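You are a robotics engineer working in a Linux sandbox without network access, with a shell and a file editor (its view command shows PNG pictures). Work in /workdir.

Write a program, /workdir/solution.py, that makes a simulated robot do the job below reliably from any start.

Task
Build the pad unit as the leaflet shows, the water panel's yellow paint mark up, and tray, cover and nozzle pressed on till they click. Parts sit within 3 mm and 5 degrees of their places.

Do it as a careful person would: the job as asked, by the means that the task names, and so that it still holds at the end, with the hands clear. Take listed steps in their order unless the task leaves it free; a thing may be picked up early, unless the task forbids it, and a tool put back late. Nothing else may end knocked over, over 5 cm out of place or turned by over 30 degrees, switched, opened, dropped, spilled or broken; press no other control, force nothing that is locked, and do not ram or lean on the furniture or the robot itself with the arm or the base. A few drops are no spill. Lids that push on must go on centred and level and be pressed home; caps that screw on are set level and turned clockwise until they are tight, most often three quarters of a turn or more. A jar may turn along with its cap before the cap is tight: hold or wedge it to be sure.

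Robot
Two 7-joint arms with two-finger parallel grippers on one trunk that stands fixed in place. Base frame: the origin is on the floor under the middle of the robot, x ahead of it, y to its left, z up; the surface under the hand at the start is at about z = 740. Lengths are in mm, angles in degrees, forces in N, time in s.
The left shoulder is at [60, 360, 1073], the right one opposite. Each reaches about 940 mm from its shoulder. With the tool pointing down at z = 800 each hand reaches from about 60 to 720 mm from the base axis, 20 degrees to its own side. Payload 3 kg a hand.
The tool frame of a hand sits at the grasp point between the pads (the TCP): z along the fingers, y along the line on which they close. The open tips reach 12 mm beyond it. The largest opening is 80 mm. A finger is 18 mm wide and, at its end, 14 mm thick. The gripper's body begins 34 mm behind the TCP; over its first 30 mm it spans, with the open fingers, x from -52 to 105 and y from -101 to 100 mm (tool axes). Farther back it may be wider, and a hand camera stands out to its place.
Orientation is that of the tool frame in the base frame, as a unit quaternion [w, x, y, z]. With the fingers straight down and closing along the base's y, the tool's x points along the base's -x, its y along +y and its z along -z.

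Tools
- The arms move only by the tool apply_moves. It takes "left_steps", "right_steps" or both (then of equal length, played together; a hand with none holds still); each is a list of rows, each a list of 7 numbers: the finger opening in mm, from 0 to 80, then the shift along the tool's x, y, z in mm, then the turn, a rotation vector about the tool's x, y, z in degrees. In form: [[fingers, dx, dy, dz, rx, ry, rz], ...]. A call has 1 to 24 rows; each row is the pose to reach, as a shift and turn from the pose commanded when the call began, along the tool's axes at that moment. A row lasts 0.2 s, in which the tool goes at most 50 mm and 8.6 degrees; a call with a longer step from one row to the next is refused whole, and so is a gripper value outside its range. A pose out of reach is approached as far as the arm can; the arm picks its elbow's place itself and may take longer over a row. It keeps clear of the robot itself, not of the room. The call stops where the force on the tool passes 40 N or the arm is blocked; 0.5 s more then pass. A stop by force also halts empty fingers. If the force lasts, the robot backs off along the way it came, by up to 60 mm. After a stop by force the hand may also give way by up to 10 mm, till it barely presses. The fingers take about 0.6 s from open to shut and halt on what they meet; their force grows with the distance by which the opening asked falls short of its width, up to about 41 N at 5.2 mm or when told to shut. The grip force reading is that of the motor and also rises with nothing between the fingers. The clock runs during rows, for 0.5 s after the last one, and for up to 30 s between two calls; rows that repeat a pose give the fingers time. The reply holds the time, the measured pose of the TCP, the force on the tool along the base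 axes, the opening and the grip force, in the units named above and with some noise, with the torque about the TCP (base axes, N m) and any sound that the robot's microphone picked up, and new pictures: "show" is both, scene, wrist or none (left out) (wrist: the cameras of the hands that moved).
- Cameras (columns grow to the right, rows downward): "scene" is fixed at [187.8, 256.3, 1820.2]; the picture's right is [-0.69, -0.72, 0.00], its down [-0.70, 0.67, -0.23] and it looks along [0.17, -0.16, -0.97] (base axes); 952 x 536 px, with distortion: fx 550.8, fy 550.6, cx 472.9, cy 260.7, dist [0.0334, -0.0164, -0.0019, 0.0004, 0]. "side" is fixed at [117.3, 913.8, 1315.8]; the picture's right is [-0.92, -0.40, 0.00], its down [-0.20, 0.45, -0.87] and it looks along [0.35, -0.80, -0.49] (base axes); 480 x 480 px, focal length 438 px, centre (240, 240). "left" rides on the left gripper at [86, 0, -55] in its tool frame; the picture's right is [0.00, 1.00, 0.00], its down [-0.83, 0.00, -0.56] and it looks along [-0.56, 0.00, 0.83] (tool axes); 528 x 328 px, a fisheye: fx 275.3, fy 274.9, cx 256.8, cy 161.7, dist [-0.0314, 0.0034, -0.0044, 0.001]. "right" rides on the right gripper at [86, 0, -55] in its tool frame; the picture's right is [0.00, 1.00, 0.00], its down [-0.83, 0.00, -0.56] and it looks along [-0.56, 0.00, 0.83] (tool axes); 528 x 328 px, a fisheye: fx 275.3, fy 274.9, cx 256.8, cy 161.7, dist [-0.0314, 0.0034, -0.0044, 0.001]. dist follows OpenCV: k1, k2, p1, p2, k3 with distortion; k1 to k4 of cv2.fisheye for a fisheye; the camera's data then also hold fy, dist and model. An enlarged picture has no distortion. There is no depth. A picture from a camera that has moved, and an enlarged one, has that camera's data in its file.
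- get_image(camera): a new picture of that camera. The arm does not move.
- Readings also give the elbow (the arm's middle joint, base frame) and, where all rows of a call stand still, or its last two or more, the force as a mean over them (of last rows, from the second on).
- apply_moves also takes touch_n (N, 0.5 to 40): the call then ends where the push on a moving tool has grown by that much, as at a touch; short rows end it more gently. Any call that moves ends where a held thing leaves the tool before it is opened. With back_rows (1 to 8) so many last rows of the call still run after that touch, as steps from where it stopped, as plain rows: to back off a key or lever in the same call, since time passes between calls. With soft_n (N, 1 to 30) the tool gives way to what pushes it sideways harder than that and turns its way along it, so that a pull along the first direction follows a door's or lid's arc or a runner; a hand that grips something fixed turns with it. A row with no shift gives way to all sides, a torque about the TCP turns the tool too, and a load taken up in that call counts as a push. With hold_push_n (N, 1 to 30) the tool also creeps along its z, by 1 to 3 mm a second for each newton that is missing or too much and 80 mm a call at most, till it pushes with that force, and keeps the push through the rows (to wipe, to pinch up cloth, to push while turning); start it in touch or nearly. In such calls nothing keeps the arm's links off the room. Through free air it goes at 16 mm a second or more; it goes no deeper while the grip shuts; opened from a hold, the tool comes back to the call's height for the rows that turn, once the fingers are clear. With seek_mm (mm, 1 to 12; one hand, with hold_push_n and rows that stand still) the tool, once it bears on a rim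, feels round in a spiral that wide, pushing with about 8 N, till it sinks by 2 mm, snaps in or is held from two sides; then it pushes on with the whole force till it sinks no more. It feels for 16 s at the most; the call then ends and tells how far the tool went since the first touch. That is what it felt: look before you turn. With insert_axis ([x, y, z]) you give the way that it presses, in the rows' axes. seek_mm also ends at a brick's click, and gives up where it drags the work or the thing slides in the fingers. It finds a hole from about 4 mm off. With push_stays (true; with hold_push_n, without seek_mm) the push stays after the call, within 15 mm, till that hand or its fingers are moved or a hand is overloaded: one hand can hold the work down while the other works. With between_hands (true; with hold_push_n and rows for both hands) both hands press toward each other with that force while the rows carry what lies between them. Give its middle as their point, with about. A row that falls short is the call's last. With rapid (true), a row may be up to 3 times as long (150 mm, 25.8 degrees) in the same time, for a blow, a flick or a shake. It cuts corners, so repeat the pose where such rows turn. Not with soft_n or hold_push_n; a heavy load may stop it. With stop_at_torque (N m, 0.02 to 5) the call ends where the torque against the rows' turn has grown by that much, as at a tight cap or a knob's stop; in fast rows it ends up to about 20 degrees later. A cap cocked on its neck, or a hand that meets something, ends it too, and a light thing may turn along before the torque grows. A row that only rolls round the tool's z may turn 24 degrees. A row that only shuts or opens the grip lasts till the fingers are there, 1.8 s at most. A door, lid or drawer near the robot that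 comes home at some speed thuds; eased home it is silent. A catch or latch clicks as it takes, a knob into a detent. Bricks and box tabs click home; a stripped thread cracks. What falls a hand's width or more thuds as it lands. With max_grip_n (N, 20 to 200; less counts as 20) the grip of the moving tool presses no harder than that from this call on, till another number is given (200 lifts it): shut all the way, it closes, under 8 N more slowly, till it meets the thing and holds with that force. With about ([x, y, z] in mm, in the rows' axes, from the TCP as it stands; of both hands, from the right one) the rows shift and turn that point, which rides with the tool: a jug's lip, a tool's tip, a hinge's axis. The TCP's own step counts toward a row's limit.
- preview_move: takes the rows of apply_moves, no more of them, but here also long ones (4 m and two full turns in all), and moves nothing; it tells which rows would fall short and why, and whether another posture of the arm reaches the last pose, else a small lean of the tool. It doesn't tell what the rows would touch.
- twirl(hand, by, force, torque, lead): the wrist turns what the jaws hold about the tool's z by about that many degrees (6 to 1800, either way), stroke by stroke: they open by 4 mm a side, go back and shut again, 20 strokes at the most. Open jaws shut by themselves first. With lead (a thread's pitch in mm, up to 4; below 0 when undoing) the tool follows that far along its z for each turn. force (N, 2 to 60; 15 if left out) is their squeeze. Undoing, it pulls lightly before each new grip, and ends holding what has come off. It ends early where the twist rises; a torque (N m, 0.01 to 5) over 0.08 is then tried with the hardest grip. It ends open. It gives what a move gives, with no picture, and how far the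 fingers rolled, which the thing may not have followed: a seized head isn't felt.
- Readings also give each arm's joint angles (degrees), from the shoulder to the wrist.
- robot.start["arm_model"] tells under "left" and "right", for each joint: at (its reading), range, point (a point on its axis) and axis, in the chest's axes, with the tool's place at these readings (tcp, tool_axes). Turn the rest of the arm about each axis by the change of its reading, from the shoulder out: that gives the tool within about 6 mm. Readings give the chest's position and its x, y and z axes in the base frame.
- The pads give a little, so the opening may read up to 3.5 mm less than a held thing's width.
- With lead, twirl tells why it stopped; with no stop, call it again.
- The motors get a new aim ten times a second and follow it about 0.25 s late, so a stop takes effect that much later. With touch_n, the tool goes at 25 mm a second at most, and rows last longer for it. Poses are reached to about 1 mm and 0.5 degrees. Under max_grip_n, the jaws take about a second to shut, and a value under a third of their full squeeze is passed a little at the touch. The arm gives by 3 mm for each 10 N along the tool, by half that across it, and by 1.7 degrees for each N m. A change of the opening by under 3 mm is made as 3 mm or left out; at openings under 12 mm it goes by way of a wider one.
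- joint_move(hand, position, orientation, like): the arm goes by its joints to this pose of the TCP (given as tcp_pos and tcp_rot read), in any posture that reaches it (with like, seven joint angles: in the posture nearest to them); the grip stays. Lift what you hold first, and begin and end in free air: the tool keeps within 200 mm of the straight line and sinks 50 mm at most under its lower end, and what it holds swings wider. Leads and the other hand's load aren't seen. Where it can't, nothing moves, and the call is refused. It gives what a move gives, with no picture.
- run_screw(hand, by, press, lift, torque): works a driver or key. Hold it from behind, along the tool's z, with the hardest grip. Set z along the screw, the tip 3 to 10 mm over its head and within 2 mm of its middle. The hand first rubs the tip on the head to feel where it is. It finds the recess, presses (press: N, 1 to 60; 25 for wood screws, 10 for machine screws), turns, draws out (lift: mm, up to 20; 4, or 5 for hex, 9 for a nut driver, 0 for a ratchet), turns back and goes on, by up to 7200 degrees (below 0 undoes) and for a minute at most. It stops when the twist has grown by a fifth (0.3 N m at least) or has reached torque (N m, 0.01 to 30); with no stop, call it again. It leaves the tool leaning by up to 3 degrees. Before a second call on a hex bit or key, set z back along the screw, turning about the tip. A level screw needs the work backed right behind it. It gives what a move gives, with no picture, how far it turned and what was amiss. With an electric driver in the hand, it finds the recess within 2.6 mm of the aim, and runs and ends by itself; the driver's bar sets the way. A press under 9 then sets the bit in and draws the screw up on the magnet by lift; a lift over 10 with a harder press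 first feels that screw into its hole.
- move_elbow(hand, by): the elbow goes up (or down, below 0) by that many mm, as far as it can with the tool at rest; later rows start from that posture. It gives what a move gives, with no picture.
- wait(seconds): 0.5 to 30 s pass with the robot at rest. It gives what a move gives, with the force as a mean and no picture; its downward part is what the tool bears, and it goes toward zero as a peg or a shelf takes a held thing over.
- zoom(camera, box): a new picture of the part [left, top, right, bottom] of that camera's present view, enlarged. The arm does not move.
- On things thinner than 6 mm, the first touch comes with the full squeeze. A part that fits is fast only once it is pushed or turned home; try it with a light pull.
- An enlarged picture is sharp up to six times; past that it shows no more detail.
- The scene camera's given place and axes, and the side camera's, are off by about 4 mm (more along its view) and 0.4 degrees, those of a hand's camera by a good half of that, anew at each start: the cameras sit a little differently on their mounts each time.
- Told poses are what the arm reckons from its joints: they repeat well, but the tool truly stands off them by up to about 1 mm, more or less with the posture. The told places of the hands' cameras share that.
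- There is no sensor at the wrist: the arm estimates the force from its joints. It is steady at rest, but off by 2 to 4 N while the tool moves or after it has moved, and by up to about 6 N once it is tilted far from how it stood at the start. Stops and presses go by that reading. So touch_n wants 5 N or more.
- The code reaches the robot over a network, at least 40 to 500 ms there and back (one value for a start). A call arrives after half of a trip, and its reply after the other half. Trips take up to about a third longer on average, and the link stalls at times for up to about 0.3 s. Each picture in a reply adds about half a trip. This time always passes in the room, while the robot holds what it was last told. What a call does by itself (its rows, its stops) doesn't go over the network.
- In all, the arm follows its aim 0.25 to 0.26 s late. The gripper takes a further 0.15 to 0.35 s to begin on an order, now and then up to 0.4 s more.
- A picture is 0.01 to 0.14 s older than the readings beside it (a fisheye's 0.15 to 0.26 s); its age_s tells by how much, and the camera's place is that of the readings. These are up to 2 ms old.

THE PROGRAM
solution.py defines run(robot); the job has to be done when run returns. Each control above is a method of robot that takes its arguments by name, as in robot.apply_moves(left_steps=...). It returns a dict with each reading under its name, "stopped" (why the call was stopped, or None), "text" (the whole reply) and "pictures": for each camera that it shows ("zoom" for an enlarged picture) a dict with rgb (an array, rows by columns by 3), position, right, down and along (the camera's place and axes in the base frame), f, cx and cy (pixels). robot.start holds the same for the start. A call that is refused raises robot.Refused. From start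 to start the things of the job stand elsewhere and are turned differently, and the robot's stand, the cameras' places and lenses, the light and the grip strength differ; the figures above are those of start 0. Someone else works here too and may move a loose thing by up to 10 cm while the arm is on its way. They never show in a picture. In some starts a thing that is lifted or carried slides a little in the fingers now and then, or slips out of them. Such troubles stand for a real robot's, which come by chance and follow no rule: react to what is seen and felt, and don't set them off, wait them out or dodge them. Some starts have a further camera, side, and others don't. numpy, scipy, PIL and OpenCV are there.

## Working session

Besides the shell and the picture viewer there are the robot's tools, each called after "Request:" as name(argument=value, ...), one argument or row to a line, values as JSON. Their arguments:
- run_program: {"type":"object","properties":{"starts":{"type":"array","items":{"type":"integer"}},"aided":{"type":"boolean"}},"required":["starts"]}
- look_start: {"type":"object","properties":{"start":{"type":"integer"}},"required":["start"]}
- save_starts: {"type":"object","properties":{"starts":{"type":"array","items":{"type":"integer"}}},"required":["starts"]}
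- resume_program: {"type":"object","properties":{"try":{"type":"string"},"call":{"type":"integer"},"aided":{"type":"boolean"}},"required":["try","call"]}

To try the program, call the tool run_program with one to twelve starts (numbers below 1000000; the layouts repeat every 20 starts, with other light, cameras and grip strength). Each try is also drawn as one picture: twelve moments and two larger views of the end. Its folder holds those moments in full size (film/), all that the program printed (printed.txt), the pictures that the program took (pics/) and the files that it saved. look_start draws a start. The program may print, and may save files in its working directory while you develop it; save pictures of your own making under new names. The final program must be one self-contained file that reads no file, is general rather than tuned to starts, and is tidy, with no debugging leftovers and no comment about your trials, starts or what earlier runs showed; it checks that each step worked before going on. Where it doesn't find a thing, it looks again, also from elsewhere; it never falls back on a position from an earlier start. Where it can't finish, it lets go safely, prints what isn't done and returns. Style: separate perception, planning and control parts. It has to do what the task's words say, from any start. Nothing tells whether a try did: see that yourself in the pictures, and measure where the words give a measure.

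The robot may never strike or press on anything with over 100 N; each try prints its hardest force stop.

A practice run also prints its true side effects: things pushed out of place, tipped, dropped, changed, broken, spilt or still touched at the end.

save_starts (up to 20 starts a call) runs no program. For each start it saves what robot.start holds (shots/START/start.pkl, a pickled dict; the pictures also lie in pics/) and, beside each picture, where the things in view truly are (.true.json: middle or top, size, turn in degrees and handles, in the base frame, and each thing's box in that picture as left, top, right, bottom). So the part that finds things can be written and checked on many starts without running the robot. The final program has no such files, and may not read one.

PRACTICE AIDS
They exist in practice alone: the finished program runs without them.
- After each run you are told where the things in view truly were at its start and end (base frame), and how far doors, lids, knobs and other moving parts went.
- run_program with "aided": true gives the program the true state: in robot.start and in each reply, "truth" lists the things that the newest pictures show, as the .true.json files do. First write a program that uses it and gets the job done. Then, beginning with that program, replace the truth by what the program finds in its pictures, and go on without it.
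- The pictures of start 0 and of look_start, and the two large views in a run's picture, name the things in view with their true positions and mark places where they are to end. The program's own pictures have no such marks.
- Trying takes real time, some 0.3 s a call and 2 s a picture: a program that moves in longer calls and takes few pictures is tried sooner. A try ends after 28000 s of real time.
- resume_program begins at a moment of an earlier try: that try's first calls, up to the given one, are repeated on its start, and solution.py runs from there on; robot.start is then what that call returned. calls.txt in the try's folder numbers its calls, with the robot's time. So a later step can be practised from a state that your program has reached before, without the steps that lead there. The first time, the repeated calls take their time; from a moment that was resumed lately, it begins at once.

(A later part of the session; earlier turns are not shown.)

```bash
cd /workdir && cat src/38_world.py src/42_fit.py
```

```text
# ==================================================================================================
# Perception: what is believed
# ==================================================================================================

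def looseness(part):
    """The covariance of a part about its seat."""
    return flat(0.6 * np.array(part.play), 0.2 * part.play[0]) + spread(0.15, 0.06)


def adjoint(T):
    """Takes a small motion in the axes of T to the axes in which T is given."""
    R, lever = T[:3, :3], np.cross(np.eye(3), T[:3, 3])
    return np.block([[R, np.radians(1) * lever @ R], [np.zeros((3, 3)), R]])


class World:
    """The poses of parts, hands and cameras, with the covariance of all their errors together.

    A thing may ride on a carrier: a part or a camera on a hand, a hand on its told pose. What one
    picture shows of two things thus tells how they stand to each other, whatever the camera's error."""

    def __init__(self):
        self.local, self.carrier, self.slot = {}, {}, {}
        self.covariance = np.zeros((0, 0))
        self.mounted = []
        self.taken_plots = PLOTS

    def __contains__(self, key):
        return key in self.local

    def __getitem__(self, key):
        carrier = self.carrier.get(key)
        return self.local[key] if carrier is None else self[carrier] @ self.local[key]

    def copy(self):
        other = World()
        other.take_over(self)
        return other

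    def take_over(self, other):
        for name, value in vars(other).items():
            setattr(self, name, value.copy())

    def place(self, key, T, covariance, carrier=None):
        """Starts afresh with a thing; T is its pose on its carrier."""
        if key not in self.slot:
            self.slot[key] = slice(len(self.covariance), len(self.covariance) + 6)
            self.covariance = np.pad(self.covariance, (0, 6))
        own = self.slot[key]
        self.covariance[own], self.covariance[:, own] = 0, 0
        self.covariance[own, own] = covariance
        self.local[key], self.carrier[key] = T, carrier

    def forget(self, key):
        self.local.pop(key, None)
        self.carrier.pop(key, None)

    def loosen(self, keys, covariance, frame):
        """Allows for these things having moved together, by a covariance about the given frame."""
        moves = np.zeros((len(self.covariance), 6))
        for key in keys:
            moves[self.slot[key]] = adjoint(inv(self[key]) @ frame)
        self.covariance += moves @ covariance @ moves.T

    def suppose(self, part, T, covariance):
        """Starts afresh with a part at about this pose. All parts that are not held ride on the base."""
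        self.place(part, T if part is BASE else inv(self[BASE]) @ T, spread(0, 0), None if part is BASE else BASE)
        self.loosen([part], covariance, part.solids.at(T).middle)

    def fade(self, key, kept, usual, covariance):
        """Keeps only a share of what is known of a pose that otherwise scatters so about a usual one."""
        own = self.slot[key]
        self.local[key] = between(usual, self.local[key], kept)
        self.covariance[own] *= kept
        self.covariance[:, own] *= kept
        self.covariance[own, own] += (1 - kept ** 2) * covariance

    def note_mounted(self, part):
        """From now on the part rides on what bears it."""
        self.place(part, inv(self[SUPPORT[part]]) @ self.nearest_seat(part), looseness(part), SUPPORT[part])
        self.mounted.append(part)

    def unsettle(self, part):
        """Allows for the base or a mounted part having shifted within its play."""
        if part is BASE:
            self.loosen([BASE], flat(0.6, 0.2), self[BASE])
        else:
            self.fade(part, 0.8, inv(self[SUPPORT[part]]) @ self.nearest_seat(part), looseness(part))

    def carry(self, key, carrier):
        """Hands a thing over to another carrier, where it is."""
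        T, own, moves = self[key], self.slot[key], np.eye(len(self.covariance))
        for holder, sign in ((self.carrier[key], 1), (carrier, -1)):
            moves[own, self.slot[holder]] += sign * adjoint(inv(T) @ self[holder])
        self.covariance = moves @ self.covariance @ moves.T
        self.local[key], self.carrier[key] = inv(self[carrier]) @ T, carrier

    def correct(self, change):
        for key, own in self.slot.items():
            if key in self:
                self.local[key] = self.local[key] @ from_twist(change[own])

    def slopes(self, key, points, ways):
        """How far points of a thing move along the given ways with each of the errors."""
        slopes = np.zeros((len(points), len(self.covariance)))
        while key in self.slot:
            T = self[key]
            levers = np.radians(np.cross(points - T[:3, 3], ways))
            slopes[:, self.slot[key]] = np.c_[ways @ T[:3, :3], levers @ T[:3, :3]]
            key = self.carrier[key]
        return slopes

    def offset_slopes(self, key, other, points):
        """The slopes of where these points of one thing are relative to another, along x, y and z."""
        points, ways = np.repeat(points, 3, 0), np.tile(np.eye(3), (len(points), 1))
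        return self.slopes(key, points, ways) - self.slopes(other, points, ways)

    def doubt(self, key, other, points):
        """The largest standard deviations along x, y and z of these points, relative to another thing."""
        slopes = self.offset_slopes(key, other, points)
        return np.sqrt((slopes @ self.covariance * slopes).sum(1)).reshape(-1, 3).max(0)

    @property
    def parts(self):
        return [part for part in (BASE, *ORDER) if part in self]

    @property
    def board(self):
        return self[BASE] @ inv(BASE_ON_BOARD)

    def off_board(self, points):
        """How far points lie beyond the board's edges, seen from above."""
        return np.linalg.norm((np.abs(apply(inv(self.board), points)[..., :2]) - BOARD_SIZE).clip(0), axis=-1)

    def seat(self, part):
        """Where the part belongs, as the part that bears it stands now."""
        return self[SUPPORT[part]] @ inv(SUPPORT[part].seat) @ part.seat

    def nearest_seat(self, part):
        return nearest_turn(part, self.seat(part), self[part])

    def places(self, part):
        """Where a part belongs by what bears it, and where by the base. It is best left halfway between."""
        seat = self.nearest_seat(part)
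        return seat, nearest_turn(part, self[BASE] @ part.seat, seat)

    def miss(self, part):
        """How far to the side a part's middle is from the farther of its two places."""
        middle = part.solids.middle[:3, 3]
        return max(np.linalg.norm((apply(self[part], middle) - apply(T, middle))[:2]) for T in self.places(part))

    def feet_offsets(self, part):
        """How far a part's feet are from where they belong, in the seat's axes."""
        return apply(inv(self.nearest_seat(part)) @ self[part], part.feet) - part.feet

    def over_seat(self, part):
        """Tells whether a part is in the unit or above it, roughly in line with its seat."""
        return part in self and np.abs(self.feet_offsets(part)[:, :2]).max() < 45

    def solids(self, without=()):
        things = (part.solids.at(self[part]) for part in self.parts if part not in without)
        return sum(things, BOARD_FIXTURES.at(self.board))


# ==================================================================================================
# Perception: fitting outlines to pictures
# ==================================================================================================

PEAKS = 5             # how many edges are kept along each search line
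REACH = 32            # steps to each side along a search line
LEAST_SUPPORT = 0.42  # the share of a part's edges that must be found to follow it,
FAIR_SUPPORT = 0.55   # to know it anew,
GOOD_SUPPORT = 0.62   # to try no other match nearby,
SURE_SUPPORT = 0.7    # and to look for it nowhere else


class Picture:
    """An enlarged, hence undistorted, picture, and the robot's body as it stood in it."""

    def __init__(self, data, camera, screens):
        self.rgb, self.camera, self.screens = data["rgb"], camera, screens
        self.f, self.centre = data["f"], np.array([data["cx"], data["cy"]])
        self.size = np.array(self.rgb.shape[1::-1])
        self.levels = self.rgb.astype(np.float32) + 16

    def project(self, view, points):
        local = (points - view[:3, 3]) @ view[:3, :3]
        return local[..., :2] / np.maximum(local[..., 2:], 1e-3) * self.f + self.centre

    def shows(self, pixels, margin=0):
        return ((pixels >= margin) & (pixels <= self.size - 1 - margin)).all(-1)

    def light(self, blur):
        """The picture in proportion to the light, so that blurring leaves its edges in place."""
        return cv2.GaussianBlur(self.levels ** 2, (0, 0), blur)

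    def tints(self, blur):
        """How light, how warm and how green each pixel is."""
        red, green, blue = np.moveaxis(cv2.GaussianBlur(np.log(self.levels), (0, 0), blur), -1, 0)
        return np.stack([(red + green + blue) / 3, red - blue, green - (red + blue) / 2], -1)

    def roughness(self, scale):
        """How much fine pattern there is about each pixel, at `scale` pixels to the millimetre."""
        grey = cv2.GaussianBlur(np.log(self.levels).mean(2), (0, 0), max(0.7, 0.25 * scale))
        slope = np.hypot(*np.gradient(grey)) * max(1.0, 0.35 * scale)
        return cv2.GaussianBlur(np.clip(slope / 0.045 - 0.25, 0, 1), (0, 0), max(1.2, 1.1 * scale))[..., None]


def model_error(outline):
    """How closely the true edges keep to an outline."""
    return 1.2 if outline.ragged else 0.25


def trust(outline):
    """How much an edge counts. Where a ragged one seems to lie depends on the view and the background."""
    return 0.4 if outline.ragged else 1.0


def look_up(image, pixels):
    grid = pixels.reshape(len(pixels), -1, 2).astype(np.float32)
    values = cv2.remap(image, grid, None, cv2.INTER_LINEAR, borderMode=cv2.BORDER_REPLICATE)
    return values.reshape(*pixels.shape[:-1], -1)


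def visible_pieces(world, part, eye, screens):
    """The pieces of a part's outline that can be seen from the eye, the edge that each is on, and
    the side (1 or -1) on which the part lies where a piece is on its silhouette."""
    outline, T = part.outline, world[part]
    pieces, edge = outline.pieces(apply(inv(T), eye))
    pieces, body = apply(T, pieces), outline.body.at(T)
    middle = pieces[:, PIECE_POINTS // 2]
    aside = unit(np.cross(middle - eye, pieces[:, -1] - pieces[:, 0]))
    covered = [body.hide(eye, 2 * (middle + way * aside) - eye, 0).astype(int) for way in (1.2, -1.2)]
    side = covered[0] - covered[1]
    others = sum((other.outline.body.at(world[other]) for other in world.parts if other is not part), body + screens)
    if BASE in world:
        others += BOARD_FIXTURES.at(world.board)
    seen = np.flatnonzero(side) if outline.ragged else np.arange(len(side))
    hidden = others.hide(eye, pieces[seen][:, [0, PIECE_POINTS // 2, -1]].reshape(-1, 3)).reshape(-1, 3)
    seen = seen[~hidden.any(1)]
    return pieces[seen], edge[seen], side[seen]


@dataclass
class Readings:
    """For each piece of outline: what edges lie across it, and how it would move with each error."""

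    slopes: np.ndarray       # pixels across the piece for each error of the world
    peaks: np.ndarray        # where the edges lie, in pixels from the piece
    strengths: np.ndarray
    clutter: np.ndarray      # how much edge strength there is to a pixel of search line
    width: np.ndarray        # how closely the true edge is expected
    chance: np.ndarray       # that it shows at all
    weight: np.ndarray       # less than 1, since the pieces of one edge share their errors
    owner: np.ndarray
    ways: np.ndarray         # the direction in the room that lies across the piece

    @staticmethod
    def joined(several):
        return Readings(*(np.concatenate(columns) for columns in zip(*(vars(one).values() for one in several))))

    def odds(self, moved, width, rows=slice(None)):
        """For pieces moved so far, how well each edge explains them, against none doing so."""
        off = (self.peaks[rows] - moved[..., None]) / width[..., None]
        scale = self.chance[rows] / (1 - self.chance[rows]) / (2.5 * width * self.clutter[rows])
        return self.strengths[rows] * scale[..., None] * np.exp(-0.5 * off ** 2)


def read_edges(world, picture, part, covariance):
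    """Searches across each visible piece of the part's outline, as far as the covariance asks."""
    view, outline = world[picture.camera], part.outline
    pieces, edge, side = visible_pieces(world, part, view[:3, 3], picture.screens)
    pixels = picture.project(view, pieces)
    usable = picture.shows(pixels, 3).all(1) & (np.linalg.norm(pixels[:, -1] - pixels[:, 0], axis=1) > 3)
    pieces, pixels, edge, side = (values[usable] for values in (pieces, pixels, edge, side))
    length = np.linalg.norm(pixels[:, -1] - pixels[:, 0], axis=1)
    normals = unit(np.gradient(pixels, axis=1))[..., ::-1] * [-1, 1]
    middle, normal = pixels[:, PIECE_POINTS // 2], normals[:, PIECE_POINTS // 2]
    offsets = middle[None] - middle[:, None]
    crowded = ((np.abs(normal @ normal.T) > 0.97) & (np.abs((offsets * normal[:, None]).sum(2)) < 2.5)
               & (np.linalg.norm(offsets, axis=2) < 0.7 * length[:, None] + 2.5) & (edge != edge[:, None])).any(1)
    keep = (side != 0) | ~crowded
    if keep.sum() < 3:
        return None
    points, pixels, normals, normal, edge, side, length = (
        values[keep] for values in (pieces[:, PIECE_POINTS // 2], pixels, normals, normal, edge, side, length))

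    local = apply(inv(view), points)
    scale = picture.f / local[:, 2]
    ways = np.c_[normal, -(normal * local[:, :2]).sum(1) / local[:, 2]] * scale[:, None] @ view[:3, :3].T
    slopes = world.slopes(part, points, ways) - world.slopes(picture.camera, points, ways)
    reach = 3 * np.sqrt((slopes @ covariance * slopes).sum(1)) + 5
    step = max(1.0, np.percentile(reach, 80) / REACH, np.median(scale) * (0.5 if outline.ragged else 0.15))

    lines = pixels[:, None] + step * np.arange(-REACH - 1, REACH + 2)[:, None, None] * normals[:, None]
    if outline.ragged:
        profile = look_up(picture.roughness(np.median(scale)), lines).mean(2)
        rise = np.maximum((profile[:, 2:, 0] - profile[:, :-2, 0]) * side[:, None], 0)
        response = contrast = rise / step * max(1.2, 1.1 * np.median(scale)) * 0.3
    else:
        profile = look_up(picture.light(0.55 * step), lines).mean(2)
        change = (profile[:, 2:] - profile[:, :-2]) / 2
        response = np.sqrt((change ** 2).mean(2))
        response *= np.where(change.mean(2) * (side * outline.tone)[:, None] < 0, 0.3, 1)
        contrast = response / profile[:, 1:-1].mean(2) / 2
    before, here, after = response[:, :-2], response[:, 1:-1], response[:, 2:]
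    floor = np.maximum(0.008, 2.5 * np.percentile(contrast, 25, axis=1, keepdims=True))
    strength = np.where(contrast > floor, contrast / (contrast + 0.05), 0)[:, 1:-1] * (here > before) * (here >= after)
    place = step * (np.arange(1 - REACH, REACH) + 0.5 * (before - after) / np.minimum(before - 2 * here + after, -1e-9))
    near = np.abs(np.arange(1 - REACH, REACH) * step) < np.maximum(reach, 10 * step)[:, None]
    best = np.argsort(-strength * near, axis=1)[:, :PEAKS]
    clutter = ((strength * near).sum(1) + 0.6) / near.sum(1) / step
    width = np.hypot(0.45 * step, scale * model_error(outline))
    weight = trust(outline) * np.bincount(edge)[edge] ** -0.5 * np.minimum(length / 12, 1) * np.where(side != 0, 1, 0.5)
    return Readings(slopes, np.take_along_axis(np.where(strength > 0, place, 0), best, 1),
                    np.take_along_axis(strength * near, best, 1), clutter, width, np.where(side != 0, 0.85, 0.55),
                    weight, np.full(len(edge), part), unit(ways))


def sample_matches(readings, covariance, count=400):
    """Likely errors, found by matching piece after piece in many ways at once (a particle filter)."""
    errors, covariance, weights = np.zeros((count, len(covariance))), covariance.copy(), np.ones(count)
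    random = np.random.default_rng(0)
    promise = readings.strengths.max(1) * readings.chance / readings.clutter * readings.weight ** 0.5
    for row in np.argsort(-promise * random.uniform(0.3, 1, len(promise)))[:150]:
        gain = covariance @ readings.slopes[row]
        variance = gain @ readings.slopes[row] + (1.5 * readings.width[row]) ** 2
        moved = errors @ readings.slopes[row]
        odds = np.c_[readings.odds(moved, np.sqrt(variance), row), np.ones(count)].cumsum(1)
        choice = (odds < random.uniform(0, odds[:, -1])[:, None]).sum(1)
        surprise = np.where(choice < PEAKS, readings.peaks[row, choice % PEAKS] - moved,
                            random.normal(0, np.sqrt(variance), count))
        errors += np.outer(surprise, gain / variance)
        covariance -= np.outer(gain, gain / variance)
        weights *= odds[:, -1] ** 0.5
        weights /= weights.sum()
        if (weights ** 2).sum() > 2.5 / count:
            errors, weights = errors[random.choice(count, count, p=weights)], np.ones(count)
    return errors[random.choice(count, 6, p=weights / weights.sum())]


def polish(readings, covariance, so_far, error):
    """The nearest best error by reweighted least squares, its covariance, and the evidence for it: the
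    logarithm of how much likelier the readings are with the outlines there than with nothing there.

    The readings were taken with the error `so_far` already allowed for."""
    slopes = readings.slopes
    for blur in (1.6, 1.3, 1, 1, 1, 1):
        odds = readings.odds(slopes @ (error - so_far), blur * readings.width)
        total = odds.sum(1)
        target = (odds * readings.peaks).sum(1) / np.maximum(total, 1e-12) + slopes @ so_far
        weighted = slopes.T * (total / (1 + total) * readings.weight / readings.width ** 2)
        shrink = np.linalg.inv(np.eye(len(covariance)) + covariance @ weighted @ slopes)
        error = shrink @ covariance @ weighted @ target
    surprise = error @ weighted @ (target - slopes @ error)
    evidence = (readings.weight @ np.log((1 + total) * (1 - readings.chance))
                + (np.linalg.slogdet(shrink)[1] - surprise) / 2)
    return error, shrink @ covariance, evidence, total


def share_found(readings, found, part):
    """The share of a part's edges that were found. The direction that is worst borne out counts for
    half, since a part that has slid along its length still matches on its long sides."""
    own = readings.owner == part
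    weight, ways = (readings.weight * readings.chance)[own], readings.ways[own]
    overall = weight @ found[own] / (weight.sum() + 0.5)
    directional = np.linalg.solve(ways.T * weight @ ways + np.eye(3) / 2,
                                  ways.T * weight * found[own] @ ways + overall * np.eye(3) / 2)
    return (overall + np.linalg.eigvals(directional).real.min()) / 2


@dataclass
class Fit:
    world: World          # as it is in the light of some pictures
    support: dict         # for each part, the share of its edges that were found
    evidence: float
    error: np.ndarray     # by which the world was corrected
    reach: np.ndarray     # the covariance within which a better fit may still lie


def improve(world, pictures, parts, last, search=True):
    """The distinct fits that are found from an earlier one on, the best first."""
    found = [read_edges(last.world, picture, part, last.reach) for picture in pictures for part in parts]
    if not any(found):
        return [last]
    readings, fits = Readings.joined(filter(None, found)), []
    starts = [last.error, *(last.error + sample_matches(readings, last.reach) if search else ())]
    optima = [polish(readings, world.covariance, last.error, start) for start in starts]
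    for error, left, evidence, odds in sorted(optima, key=lambda optimum: -optimum[2]):
        if all(np.abs(readings.slopes @ (error - other.error) / readings.width).max() > 5 for other in fits):
            trial = world.copy()
            trial.correct(error)
            trial.covariance = (left + left.T) / 2
            support = {part: share_found(readings, odds / (1 + odds), part) for part in parts}
            fits.append(Fit(trial, support, evidence, error, 4 * left + 0.03 * last.reach))
    return fits


def fit(world, pictures, parts):
    """Fits the outlines of these parts to the pictures. If the first part fits poorly, other ways are tried."""
    start = Fit(world.copy(), dict.fromkeys(parts, 0.0), 0.0, np.zeros(len(world.covariance)), world.covariance)
    fits = []
    for rough in improve(world, pictures, parts, start)[:3]:
        better = improve(world, pictures, parts, rough)[0]
        fits.append(improve(world, pictures, parts, better, search=False)[0])
        if all(fits[-1].support[part] >= GOOD_SUPPORT for part in parts[:1]):
            break
    return max(fits, key=lambda one: one.evidence)


def explain(world, pictures, parts):
    """A fit of those of the parts that show in the pictures."""
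    result = fit(world, pictures, parts)
    if any(0 < share < LEAST_SUPPORT for share in result.support.values()):
        rest = explain(world, pictures, [part for part in parts if result.support[part] >= LEAST_SUPPORT])
        DEV['rejected'] = result  #D
        return replace(rest, support={**dict.fromkeys(parts, 0.0), **rest.support})
    return result


def follow(world, pictures, part, others, motion, frame, least):
    """Fits a part that may have moved by a covariance about a frame, taking it to have moved no more than
    the pictures call for. Gives None if it does not show in them."""
    results = []
    for scale, doubt, needed in ((0.02, 0, least), (1, 3, least), (8, 6, least + 0.13)):
        trial = world.copy()
        trial.loosen([part], scale * motion, frame)
        result = explain(trial, pictures, [part, *others])
        result.evidence -= doubt
        DEV['follow'] = DEV.get('follow', []) * (doubt > 0) + [result]  #D
        if result.support[part] >= needed:
            results.append(result)
    return max(results, key=lambda result: result.evidence, default=None)


def panel_end(world, picture, end):
    """The middle of one end of the panel's top, as x and y in the axes of its seat. Seen from straight
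    above, the end stands out light against the frame's dark leg."""
    x, y = np.meshgrid(np.arange(-25, 25.1, 0.25), np.arange(111, 138, 0.25))
    points = apply(world.seat(PANEL), np.dstack([x, end * y, np.full(x.shape, -PANEL.foot[2])]))
    grey = look_up(picture.tints(0.7), picture.project(world[picture.camera], points))[..., 0]
    dark, light = np.median(grey[y > 134]), np.percentile(grey[y < 120], 85)
    strips = np.pad(np.uint8(grey > dark + 0.55 * (light - dark)), 20)
    filled = cv2.morphologyEx(strips, cv2.MORPH_CLOSE, np.ones((17, 17), np.uint8))[20:-20, 20:-20]
    return np.array([np.average(x, weights=filled * (y < 122) + 1e-9),
                     end * (y.min() + np.ptp(y) * filled[np.abs(x) < 15].mean())])


def foresee(world, view, screens, parts):
    """The world with the covariance that it would have after a picture of these parts from this pose."""
    trial, eye = world.copy(), view[:3, 3]
    trial.place("trial camera", view, spread(1, 0.2))
    known = np.zeros_like(trial.covariance)
    for part in parts:
        pieces, edge, side = visible_pieces(world, part, eye, screens)
        points = pieces[:, PIECE_POINTS // 2]
        rays, local = points - eye, apply(inv(view), points)
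        ways = np.cross(unit(rays), pieces[:, -1] - pieces[:, 0])
        distance = np.linalg.norm(rays, axis=1)
        weight = (trust(part.outline) * np.bincount(edge)[edge] ** -0.5 * np.where(side != 0, 0.8, 0.2)
                  * np.minimum(np.linalg.norm(ways, axis=1) * 50 / distance, 1)
                  * (np.abs(local[:, :2]) < [1.1, 0.6] * local[:, 2:]).all(1))
        slopes = trial.slopes(part, points, unit(ways)) - trial.slopes("trial camera", points, unit(ways))
        known += slopes.T * weight / (model_error(part.outline) ** 2 + (distance / 1000) ** 2) @ slopes
    trial.covariance = np.linalg.solve(np.eye(len(known)) + trial.covariance @ known, trial.covariance)
    return trial
```

```bash
cd /workdir && cat src/46_eyes.py
```

```text
# ==================================================================================================
# Perception: looking
# ==================================================================================================

SCENE_ERROR = spread((4, 4, 12), 0.4)
SCENE_DRIFT = spread((1.5, 1.5, 4), 0.08)          # stands for its lens's errors, from one region to the next
MOUNT_ERROR = spread((1.4, 1.4, 2.5), 0.22)
REST_ERROR = spread(0.3, 0.15)
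ARM_BULK = 15.0                                    # by which an arm may hide more than its model does
BY_SIZE = (FRAME, PANEL, COVER, TRAY, STRAINER, NOZZLE)


class Eyes:
    """Takes pictures and brings the world into line with them."""

    def __init__(self, link, world, hands):
        self.link, self.world, self.hands = link, world, hands
        self.lenses = link.readings["pictures"]
        self.sureness = {}       # that a part's ends have been told apart rightly
        self.mirages = []        # parts and places at which the scene camera alone is not believed
        scene = self.lenses["scene"]
        world.place("scene", pose(scene["position"]) @ axes(scene["along"], np.array(scene["down"])), SCENE_ERROR)
        for hand in hands:
            world.place(hand.name, CAMERA_MOUNT, MOUNT_ERROR, hand.tool)

    def screens(self, camera):
        """What of the robot may be in a camera's way."""
        bodies = (gripper_solids(hand.width).at(hand.pose) if hand.name == camera else hand.solids(ARM_BULK)
                  for hand in self.hands)
        return sum(bodies, Solids()).grown(2)

    def size(self, camera):
        return np.array(self.lenses[camera]["rgb"].shape[1::-1], float)

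    def pixels(self, camera, points):
        """Roughly where points lie in a camera's own picture, and the pixels to a millimetre there."""
        lens, local = self.lenses[camera], apply(inv(self.world[camera]), points)
        angle = np.arctan2(np.linalg.norm(local[:, :2], axis=1), local[:, 2])[:, None]
        radius = np.tan(angle.clip(0, 1.3)) if camera == "scene" else angle
        return (unit(local[:, :2]) * radius * lens["f"] + [lens["cx"], lens["cy"]],
                lens["f"] / np.linalg.norm(local, axis=1, keepdims=True))

    def frame(self, camera, points, margin):
        """The corners of the part of a camera's picture that holds these points."""
        pixels, scale = self.pixels(camera, points)
        low = (pixels - margin * scale - 5).min(0).clip(0, self.size(camera) - 40)
        return np.array([low, (pixels + margin * scale + 5).max(0).clip(low + 40, self.size(camera))])

    def in_sight(self, camera, part):
        """The points of a part's outline that a camera should show."""
        points = visible_pieces(self.world, part, self.world[camera][:3, 3], self.screens(camera))[0][:, 0]
        pixels = self.pixels(camera, points)[0]
        return points[((pixels > 0) & (pixels < self.size(camera))).all(1)]

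    def picture(self, camera, frame):
        if not self.link.at_rest:
            self.link.call("wait", seconds=0.5)
        reply = self.link.call("zoom", camera=camera, box=np.ravel(frame).tolist())
        return Picture(reply["pictures"]["zoom"], camera, self.screens(camera))

    def track(self, pictures, parts):
        result = explain(self.world, pictures, parts)
        dev_fit(self, 'track', self.world, pictures, parts, result)  #D
        self.world.take_over(result.world)

    def follow(self, pictures, part, others, motion, frame, least=LEAST_SUPPORT):
        """Brings a part up to date that may have moved. Tells how well it shows; 0 if it does not."""
        result = follow(self.world, pictures, part, others, motion, frame, least)
        dev_fit(self, 'follow', self.world, pictures, [part, *others], result, motion, frame)  #D
        if result:
            self.world.take_over(result.world)
        return result.support[part] if result else 0.0

    def calibrate(self, hand):
        """Finds how a hand's camera sits on its mount, from the finger pads in its picture."""
        pads = Part("pads", Solids(), pads_outline(hand.width))
        picture = self.picture(hand.name, self.frame(hand.name, pads.outline.body.at(hand.pose).corners, 6))
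        picture.screens = Solids()
        self.world.place(pads, pose(), spread(0.1, 0), hand.tool)
        self.track([picture], [pads])
        self.world.forget(pads)

    def identify(self, camera, part, candidates, least=FAIR_SUPPORT):
        """Looks closely at guessed poses of a part, and keeps the one that its edges bear out."""
        trials = []
        for guess in candidates:
            corners = part.solids.at(guess).corners
            mm, degrees = 6 + np.ptp(corners[:, 2]) / 30, 1 + 400 / np.linalg.norm(np.ptp(corners[:, :2], axis=0))
            picture = self.picture(camera, self.frame(camera, corners, 2 * mm))
            for T in either_way(part, guess):
                trial = self.world.copy()
                trial.suppose(part, T, flat(mm, degrees) + REST_ERROR)
                result = fit(trial, [picture], [part])
                dev_fit(self, 'identify', trial, [picture], [part], result)  #D
                place = result.world[part]
                support = (result.support[part] - result.world.off_board(place[:3, 3]) / 250
                           - max(0, LEAST_VIEW - share_in_view(result.world, picture, part)))
                if camera == "scene" and self.is_mirage(part, place):
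                    support = 0.0
                log('   in view %.2f support %.2f' % (share_in_view(result.world, picture, part), support))  #D
                token = np.nan_to_num(distinction(result.world, picture, part, place))
                trials.append((token, support, result.world, picture))
                log('   distinction %.3f' % trials[-1][0]) if part.outline.token else None  #D
            if max(support for _, support, *_ in trials) >= max(SURE_SUPPORT, least):
                break
        trials = [trial for trial in trials if trial[1] >= least]
        if trials:
            _, most, best, _ = max(trials, key=lambda one: one[1])
            rivals = [one for one in trials if one[1] > most - 0.15 and abs(one[2][part] - best[part])[2, 2] < 0.3]
            _, _, trial, picture = max(rivals, key=lambda one: one[:2])
            self.world.take_over(trial)
            self.sureness[part] = 0.0
            self.tell_ends(picture, part)
        return bool(trials)

    def tell_ends(self, picture, part):
        """Turns a lying part end for end if, by all pictures so far, its token is at the other end."""
        if part.outline.reversible and part.lies_as_usual(self.world[part]):
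            own, other = either_way(part, self.world[part])
            lead = distinction(self.world, picture, part, own) - distinction(self.world, picture, part, other)
            self.sureness[part] = self.sureness.get(part, 0.0) + np.nan_to_num(lead)
            log('   ends', part.name, '%.3f %.3f' % (lead, self.sureness[part]))  #D
            if self.sureness[part] < 0:
                self.sureness[part] *= -1
                self.world.suppose(part, other, flat(1, 1) + REST_ERROR)

    def disbelieve(self, part):
        """Forgets where a part lies, since it may have been mistaken for something else."""
        self.mirages.append((part, self.world[part]))
        self.world.forget(part)

    def is_mirage(self, part, place):
        return any(other is part and apart(place, T)[0] < 20 for other, T in self.mirages)

    def locate(self, camera, part):
        """Finds a lying part where it was, or nearly so. Tells whether it is there, as far as can be seen."""
        solids = part.solids.at(self.world[part])
        picture = self.picture(camera, self.frame(camera, solids.corners, 10))
        least = FAIR_SUPPORT if np.ptp(solids.corners, axis=0).max() < 100 else LEAST_SUPPORT
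        support = self.follow([picture], part, [], flat(1.5, 1), solids.middle, least)
        in_view = share_in_view(self.world, picture, part)
        if not support:
            return camera == "scene" and in_view < LEAST_VIEW
        if part is NOZZLE and support < SURE_SUPPORT:
            self.identify(camera, part, [self.world[part]])
        if part is TRAY and support < SURE_SUPPORT and camera != "scene" and in_view > WHOLE_VIEW:
            self.identify(camera, part, other_rests(self.world, part), max(support + 0.1, GOOD_SUPPORT))
        self.tell_ends(picture, part)
        return True

    def overview(self, camera):
        frame = [(0, 0), self.size(camera)]
        if BASE in self.world:
            frame = self.frame(camera, box(*BOARD_SIZE, (0, 100)).at(self.world.board).corners, 60)
        return Overview(self.world, self.picture(camera, frame))

    def find_base(self, camera):
        """Finds the board by its colour, and the base on it. Tells whether they are there."""
        boards = guesses(self.overview(camera), BOARD, pose(), Solids(), 2)
        return self.identify(camera, BASE, [nearest_turn(BOARD, board, pose()) @ BASE_ON_BOARD for board in boards])

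    def survey(self, camera, parts):
        """Looks for these loose parts, where they were or anywhere else. Returns those not found."""
        missing = [part for part in BY_SIZE if part in parts and not (part in self.world and self.locate(camera, part))]
        overview = self.overview(camera) if missing else None
        for part in missing.copy():
            others = (other.outline.body.at(self.world[other]) for other in self.world.parts if other not in missing)
            known = sum(others, Solids()).grown(3)
            if self.identify(camera, part, (T for rest in part.rests for T in guesses(overview, part, rest, known, 3))):
                missing.remove(part)
        return missing

    def register(self):
        """Finds with the hands' cameras where the board that the scene camera shows stands to the arms."""
        self.world.loosen(["scene", BASE], spread((12, 12, 0), (0, 0, 0.5)), self.world[BASE])
        whole = box(*BOARD_SIZE, (0, 260)).at(self.world.board)
        self.track(self.close_ups([hand.name for hand in self.hands], self.world.parts, [whole], 40), self.world.parts)

    def look_behind_board(self):
        """Finds where nothing stands on the bench behind the board."""
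        picture = self.picture("scene", self.frame("scene", sum(PLOTS, Solids()).at(self.world.board).corners, 0))
        self.world.taken_plots = [plot for plot in PLOTS if not is_bare(self.world, picture, plot)]
        log('plots taken', [plot.corners[0, 1] for plot in self.world.taken_plots])  #D

    def close_ups(self, cameras, parts, regions, margin):
        """Pictures of what each camera can see of the parts in the first region, and in the others
        where that shows them much larger."""
        pictures = []
        for camera in cameras:
            points, frames = np.concatenate([self.in_sight(camera, part) for part in parts]), []
            for region in regions:
                inside = points[region.distances(points).min(0) < 0]
                if len(inside) > 5:
                    frame = self.frame(camera, inside, margin)
                    if not frames or np.ptp(frames[0], axis=0).max() > 1.7 * max(np.ptp(frame, axis=0).max(), 88):
                        frames.append(frame)
            pictures += [self.picture(camera, frame) for frame in frames]
        return pictures

    def inspect(self, cameras, part, motion, frame):
        """Finds a part again that may have moved so about this frame; at the unit, together with what is to bear it.

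        Tells how well the part shows; 0 if it does not."""
        in_unit = self.world.over_seat(part)
        T, bearers = self.world[part], bearers_of(part) if in_unit else []
        regions = [part.solids.grown(55 if in_unit else 5).at(T)]
        if in_unit and part.foot[1]:
            mouth = shift(z=part.depth) @ self.world.seat(part)
            regions += [box(50, 30, 35).at(mouth @ shift(0, end * part.foot[1], part.foot[2])) for end in (-1, 1)]
        pictures = self.close_ups(cameras, [part, *bearers], regions, 8)
        for bearer in bearers:
            self.world.unsettle(bearer)
        if "scene" in cameras:
            self.world.loosen(["scene"], SCENE_DRIFT, self.world["scene"])
        return self.follow(pictures, part, bearers, motion, frame)

    def gauge_panel(self, camera):
        """Measures from straight above where the panel stands in the frame. Tells whether both ends showed."""
        seat, bearers = self.world.seat(PANEL), bearers_of(PANEL)
        regions = [box(30, span, (123, 150)).at(seat) for span in ((-100, -138), (100, 138), 138)]
        pictures = [self.picture(camera, self.frame(camera, region.corners, 12)) for region in regions]
        for bearer in bearers:
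            self.world.unsettle(bearer)
        self.track(pictures, bearers)
        near, far = (panel_end(self.world, picture, end) for picture, end in zip(pictures, (-1, 1)))
        log('gauge', near, far)  #D
        if abs(far[1] - near[1] - 247) > 4 or abs(far[0] - near[0]) > 6:
            return False
        found = self.world.seat(PANEL) @ shift(*(near + far) / 2) @ axes(Z, np.r_[far - near, 0])
        self.world.suppose(PANEL, found, flat(0.5, 0.3) + REST_ERROR)
        log('gauged', dev_truth(self.world, PANEL), dev_truth(self.world, FRAME))  #D
        return True

    def judge_of_views(self, holder, helper, sink):
        """A function that tells how much doubt a view from the helper would leave about the held part's
        feet, once the holder has gone down by `sink` mm."""
        part, trial, down = holder.load, self.world.copy(), shift(z=-sink)
        parts, screens = [part, *bearers_of(part)], holder.solids(ARM_BULK).grown(2).at(down)
        trial.local[trial.carrier[holder.tool]] = down @ holder.told
        trial.loosen([part], holder.grasp.slip, trial[holder.tool])
        trial.loosen([SUPPORT[part]], flat(1, 0.3), trial[SUPPORT[part]])
        trial = foresee(trial, trial[holder.name], gripper_solids(holder.width).grown(2).at(trial[holder.tool]), parts)
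        fingers = gripper_solids(helper.width).grown(2).at(inv(CAMERA_MOUNT))
        feet = apply(trial[part], part.feet)

        def judge(view):
            doubt = foresee(trial, view, screens + fingers.at(view), parts).doubt(part, SUPPORT[part], feet)
            return np.linalg.norm(doubt * [1, 1, 0.5])
        return judge
```

```bash
cd /workdir && ls runs/041_start124/pics | grep png | tail -26 | head -19 | tr '\n' ' '; python - <<'E'
from PIL import Image, ImageDraw
import glob
fs=sorted(glob.glob('/workdir/runs/041_start124/pics/*_zoom.png'))[-23:-8]
W=Image.new('RGB',(380*5,380*3))
for i,f in enumerate(fs):
    im=Image.open(f).convert('RGB'); im.thumbnail((378,378)); ImageDraw.Draw(im).text((4,4),f.split('/')[-1],fill=(255,0,0))
    W.paste(im,((i%5)*380,(i//5)*380))
W.save('/workdir/v/n124b.png')
E
```

```text
512_zoom.png 513_zoom.png 516_zoom.png 517_zoom.png 518_zoom.png 524_zoom.png 525_zoom.png 526_zoom.png 527_zoom.png 528_zoom.png 536_zoom.png 541_zoom.png 547_zoom.png 553_zoom.png 557_zoom.png 563_zoom.png 571_zoom.png 576_zoom.png 586_zoom.png 
```

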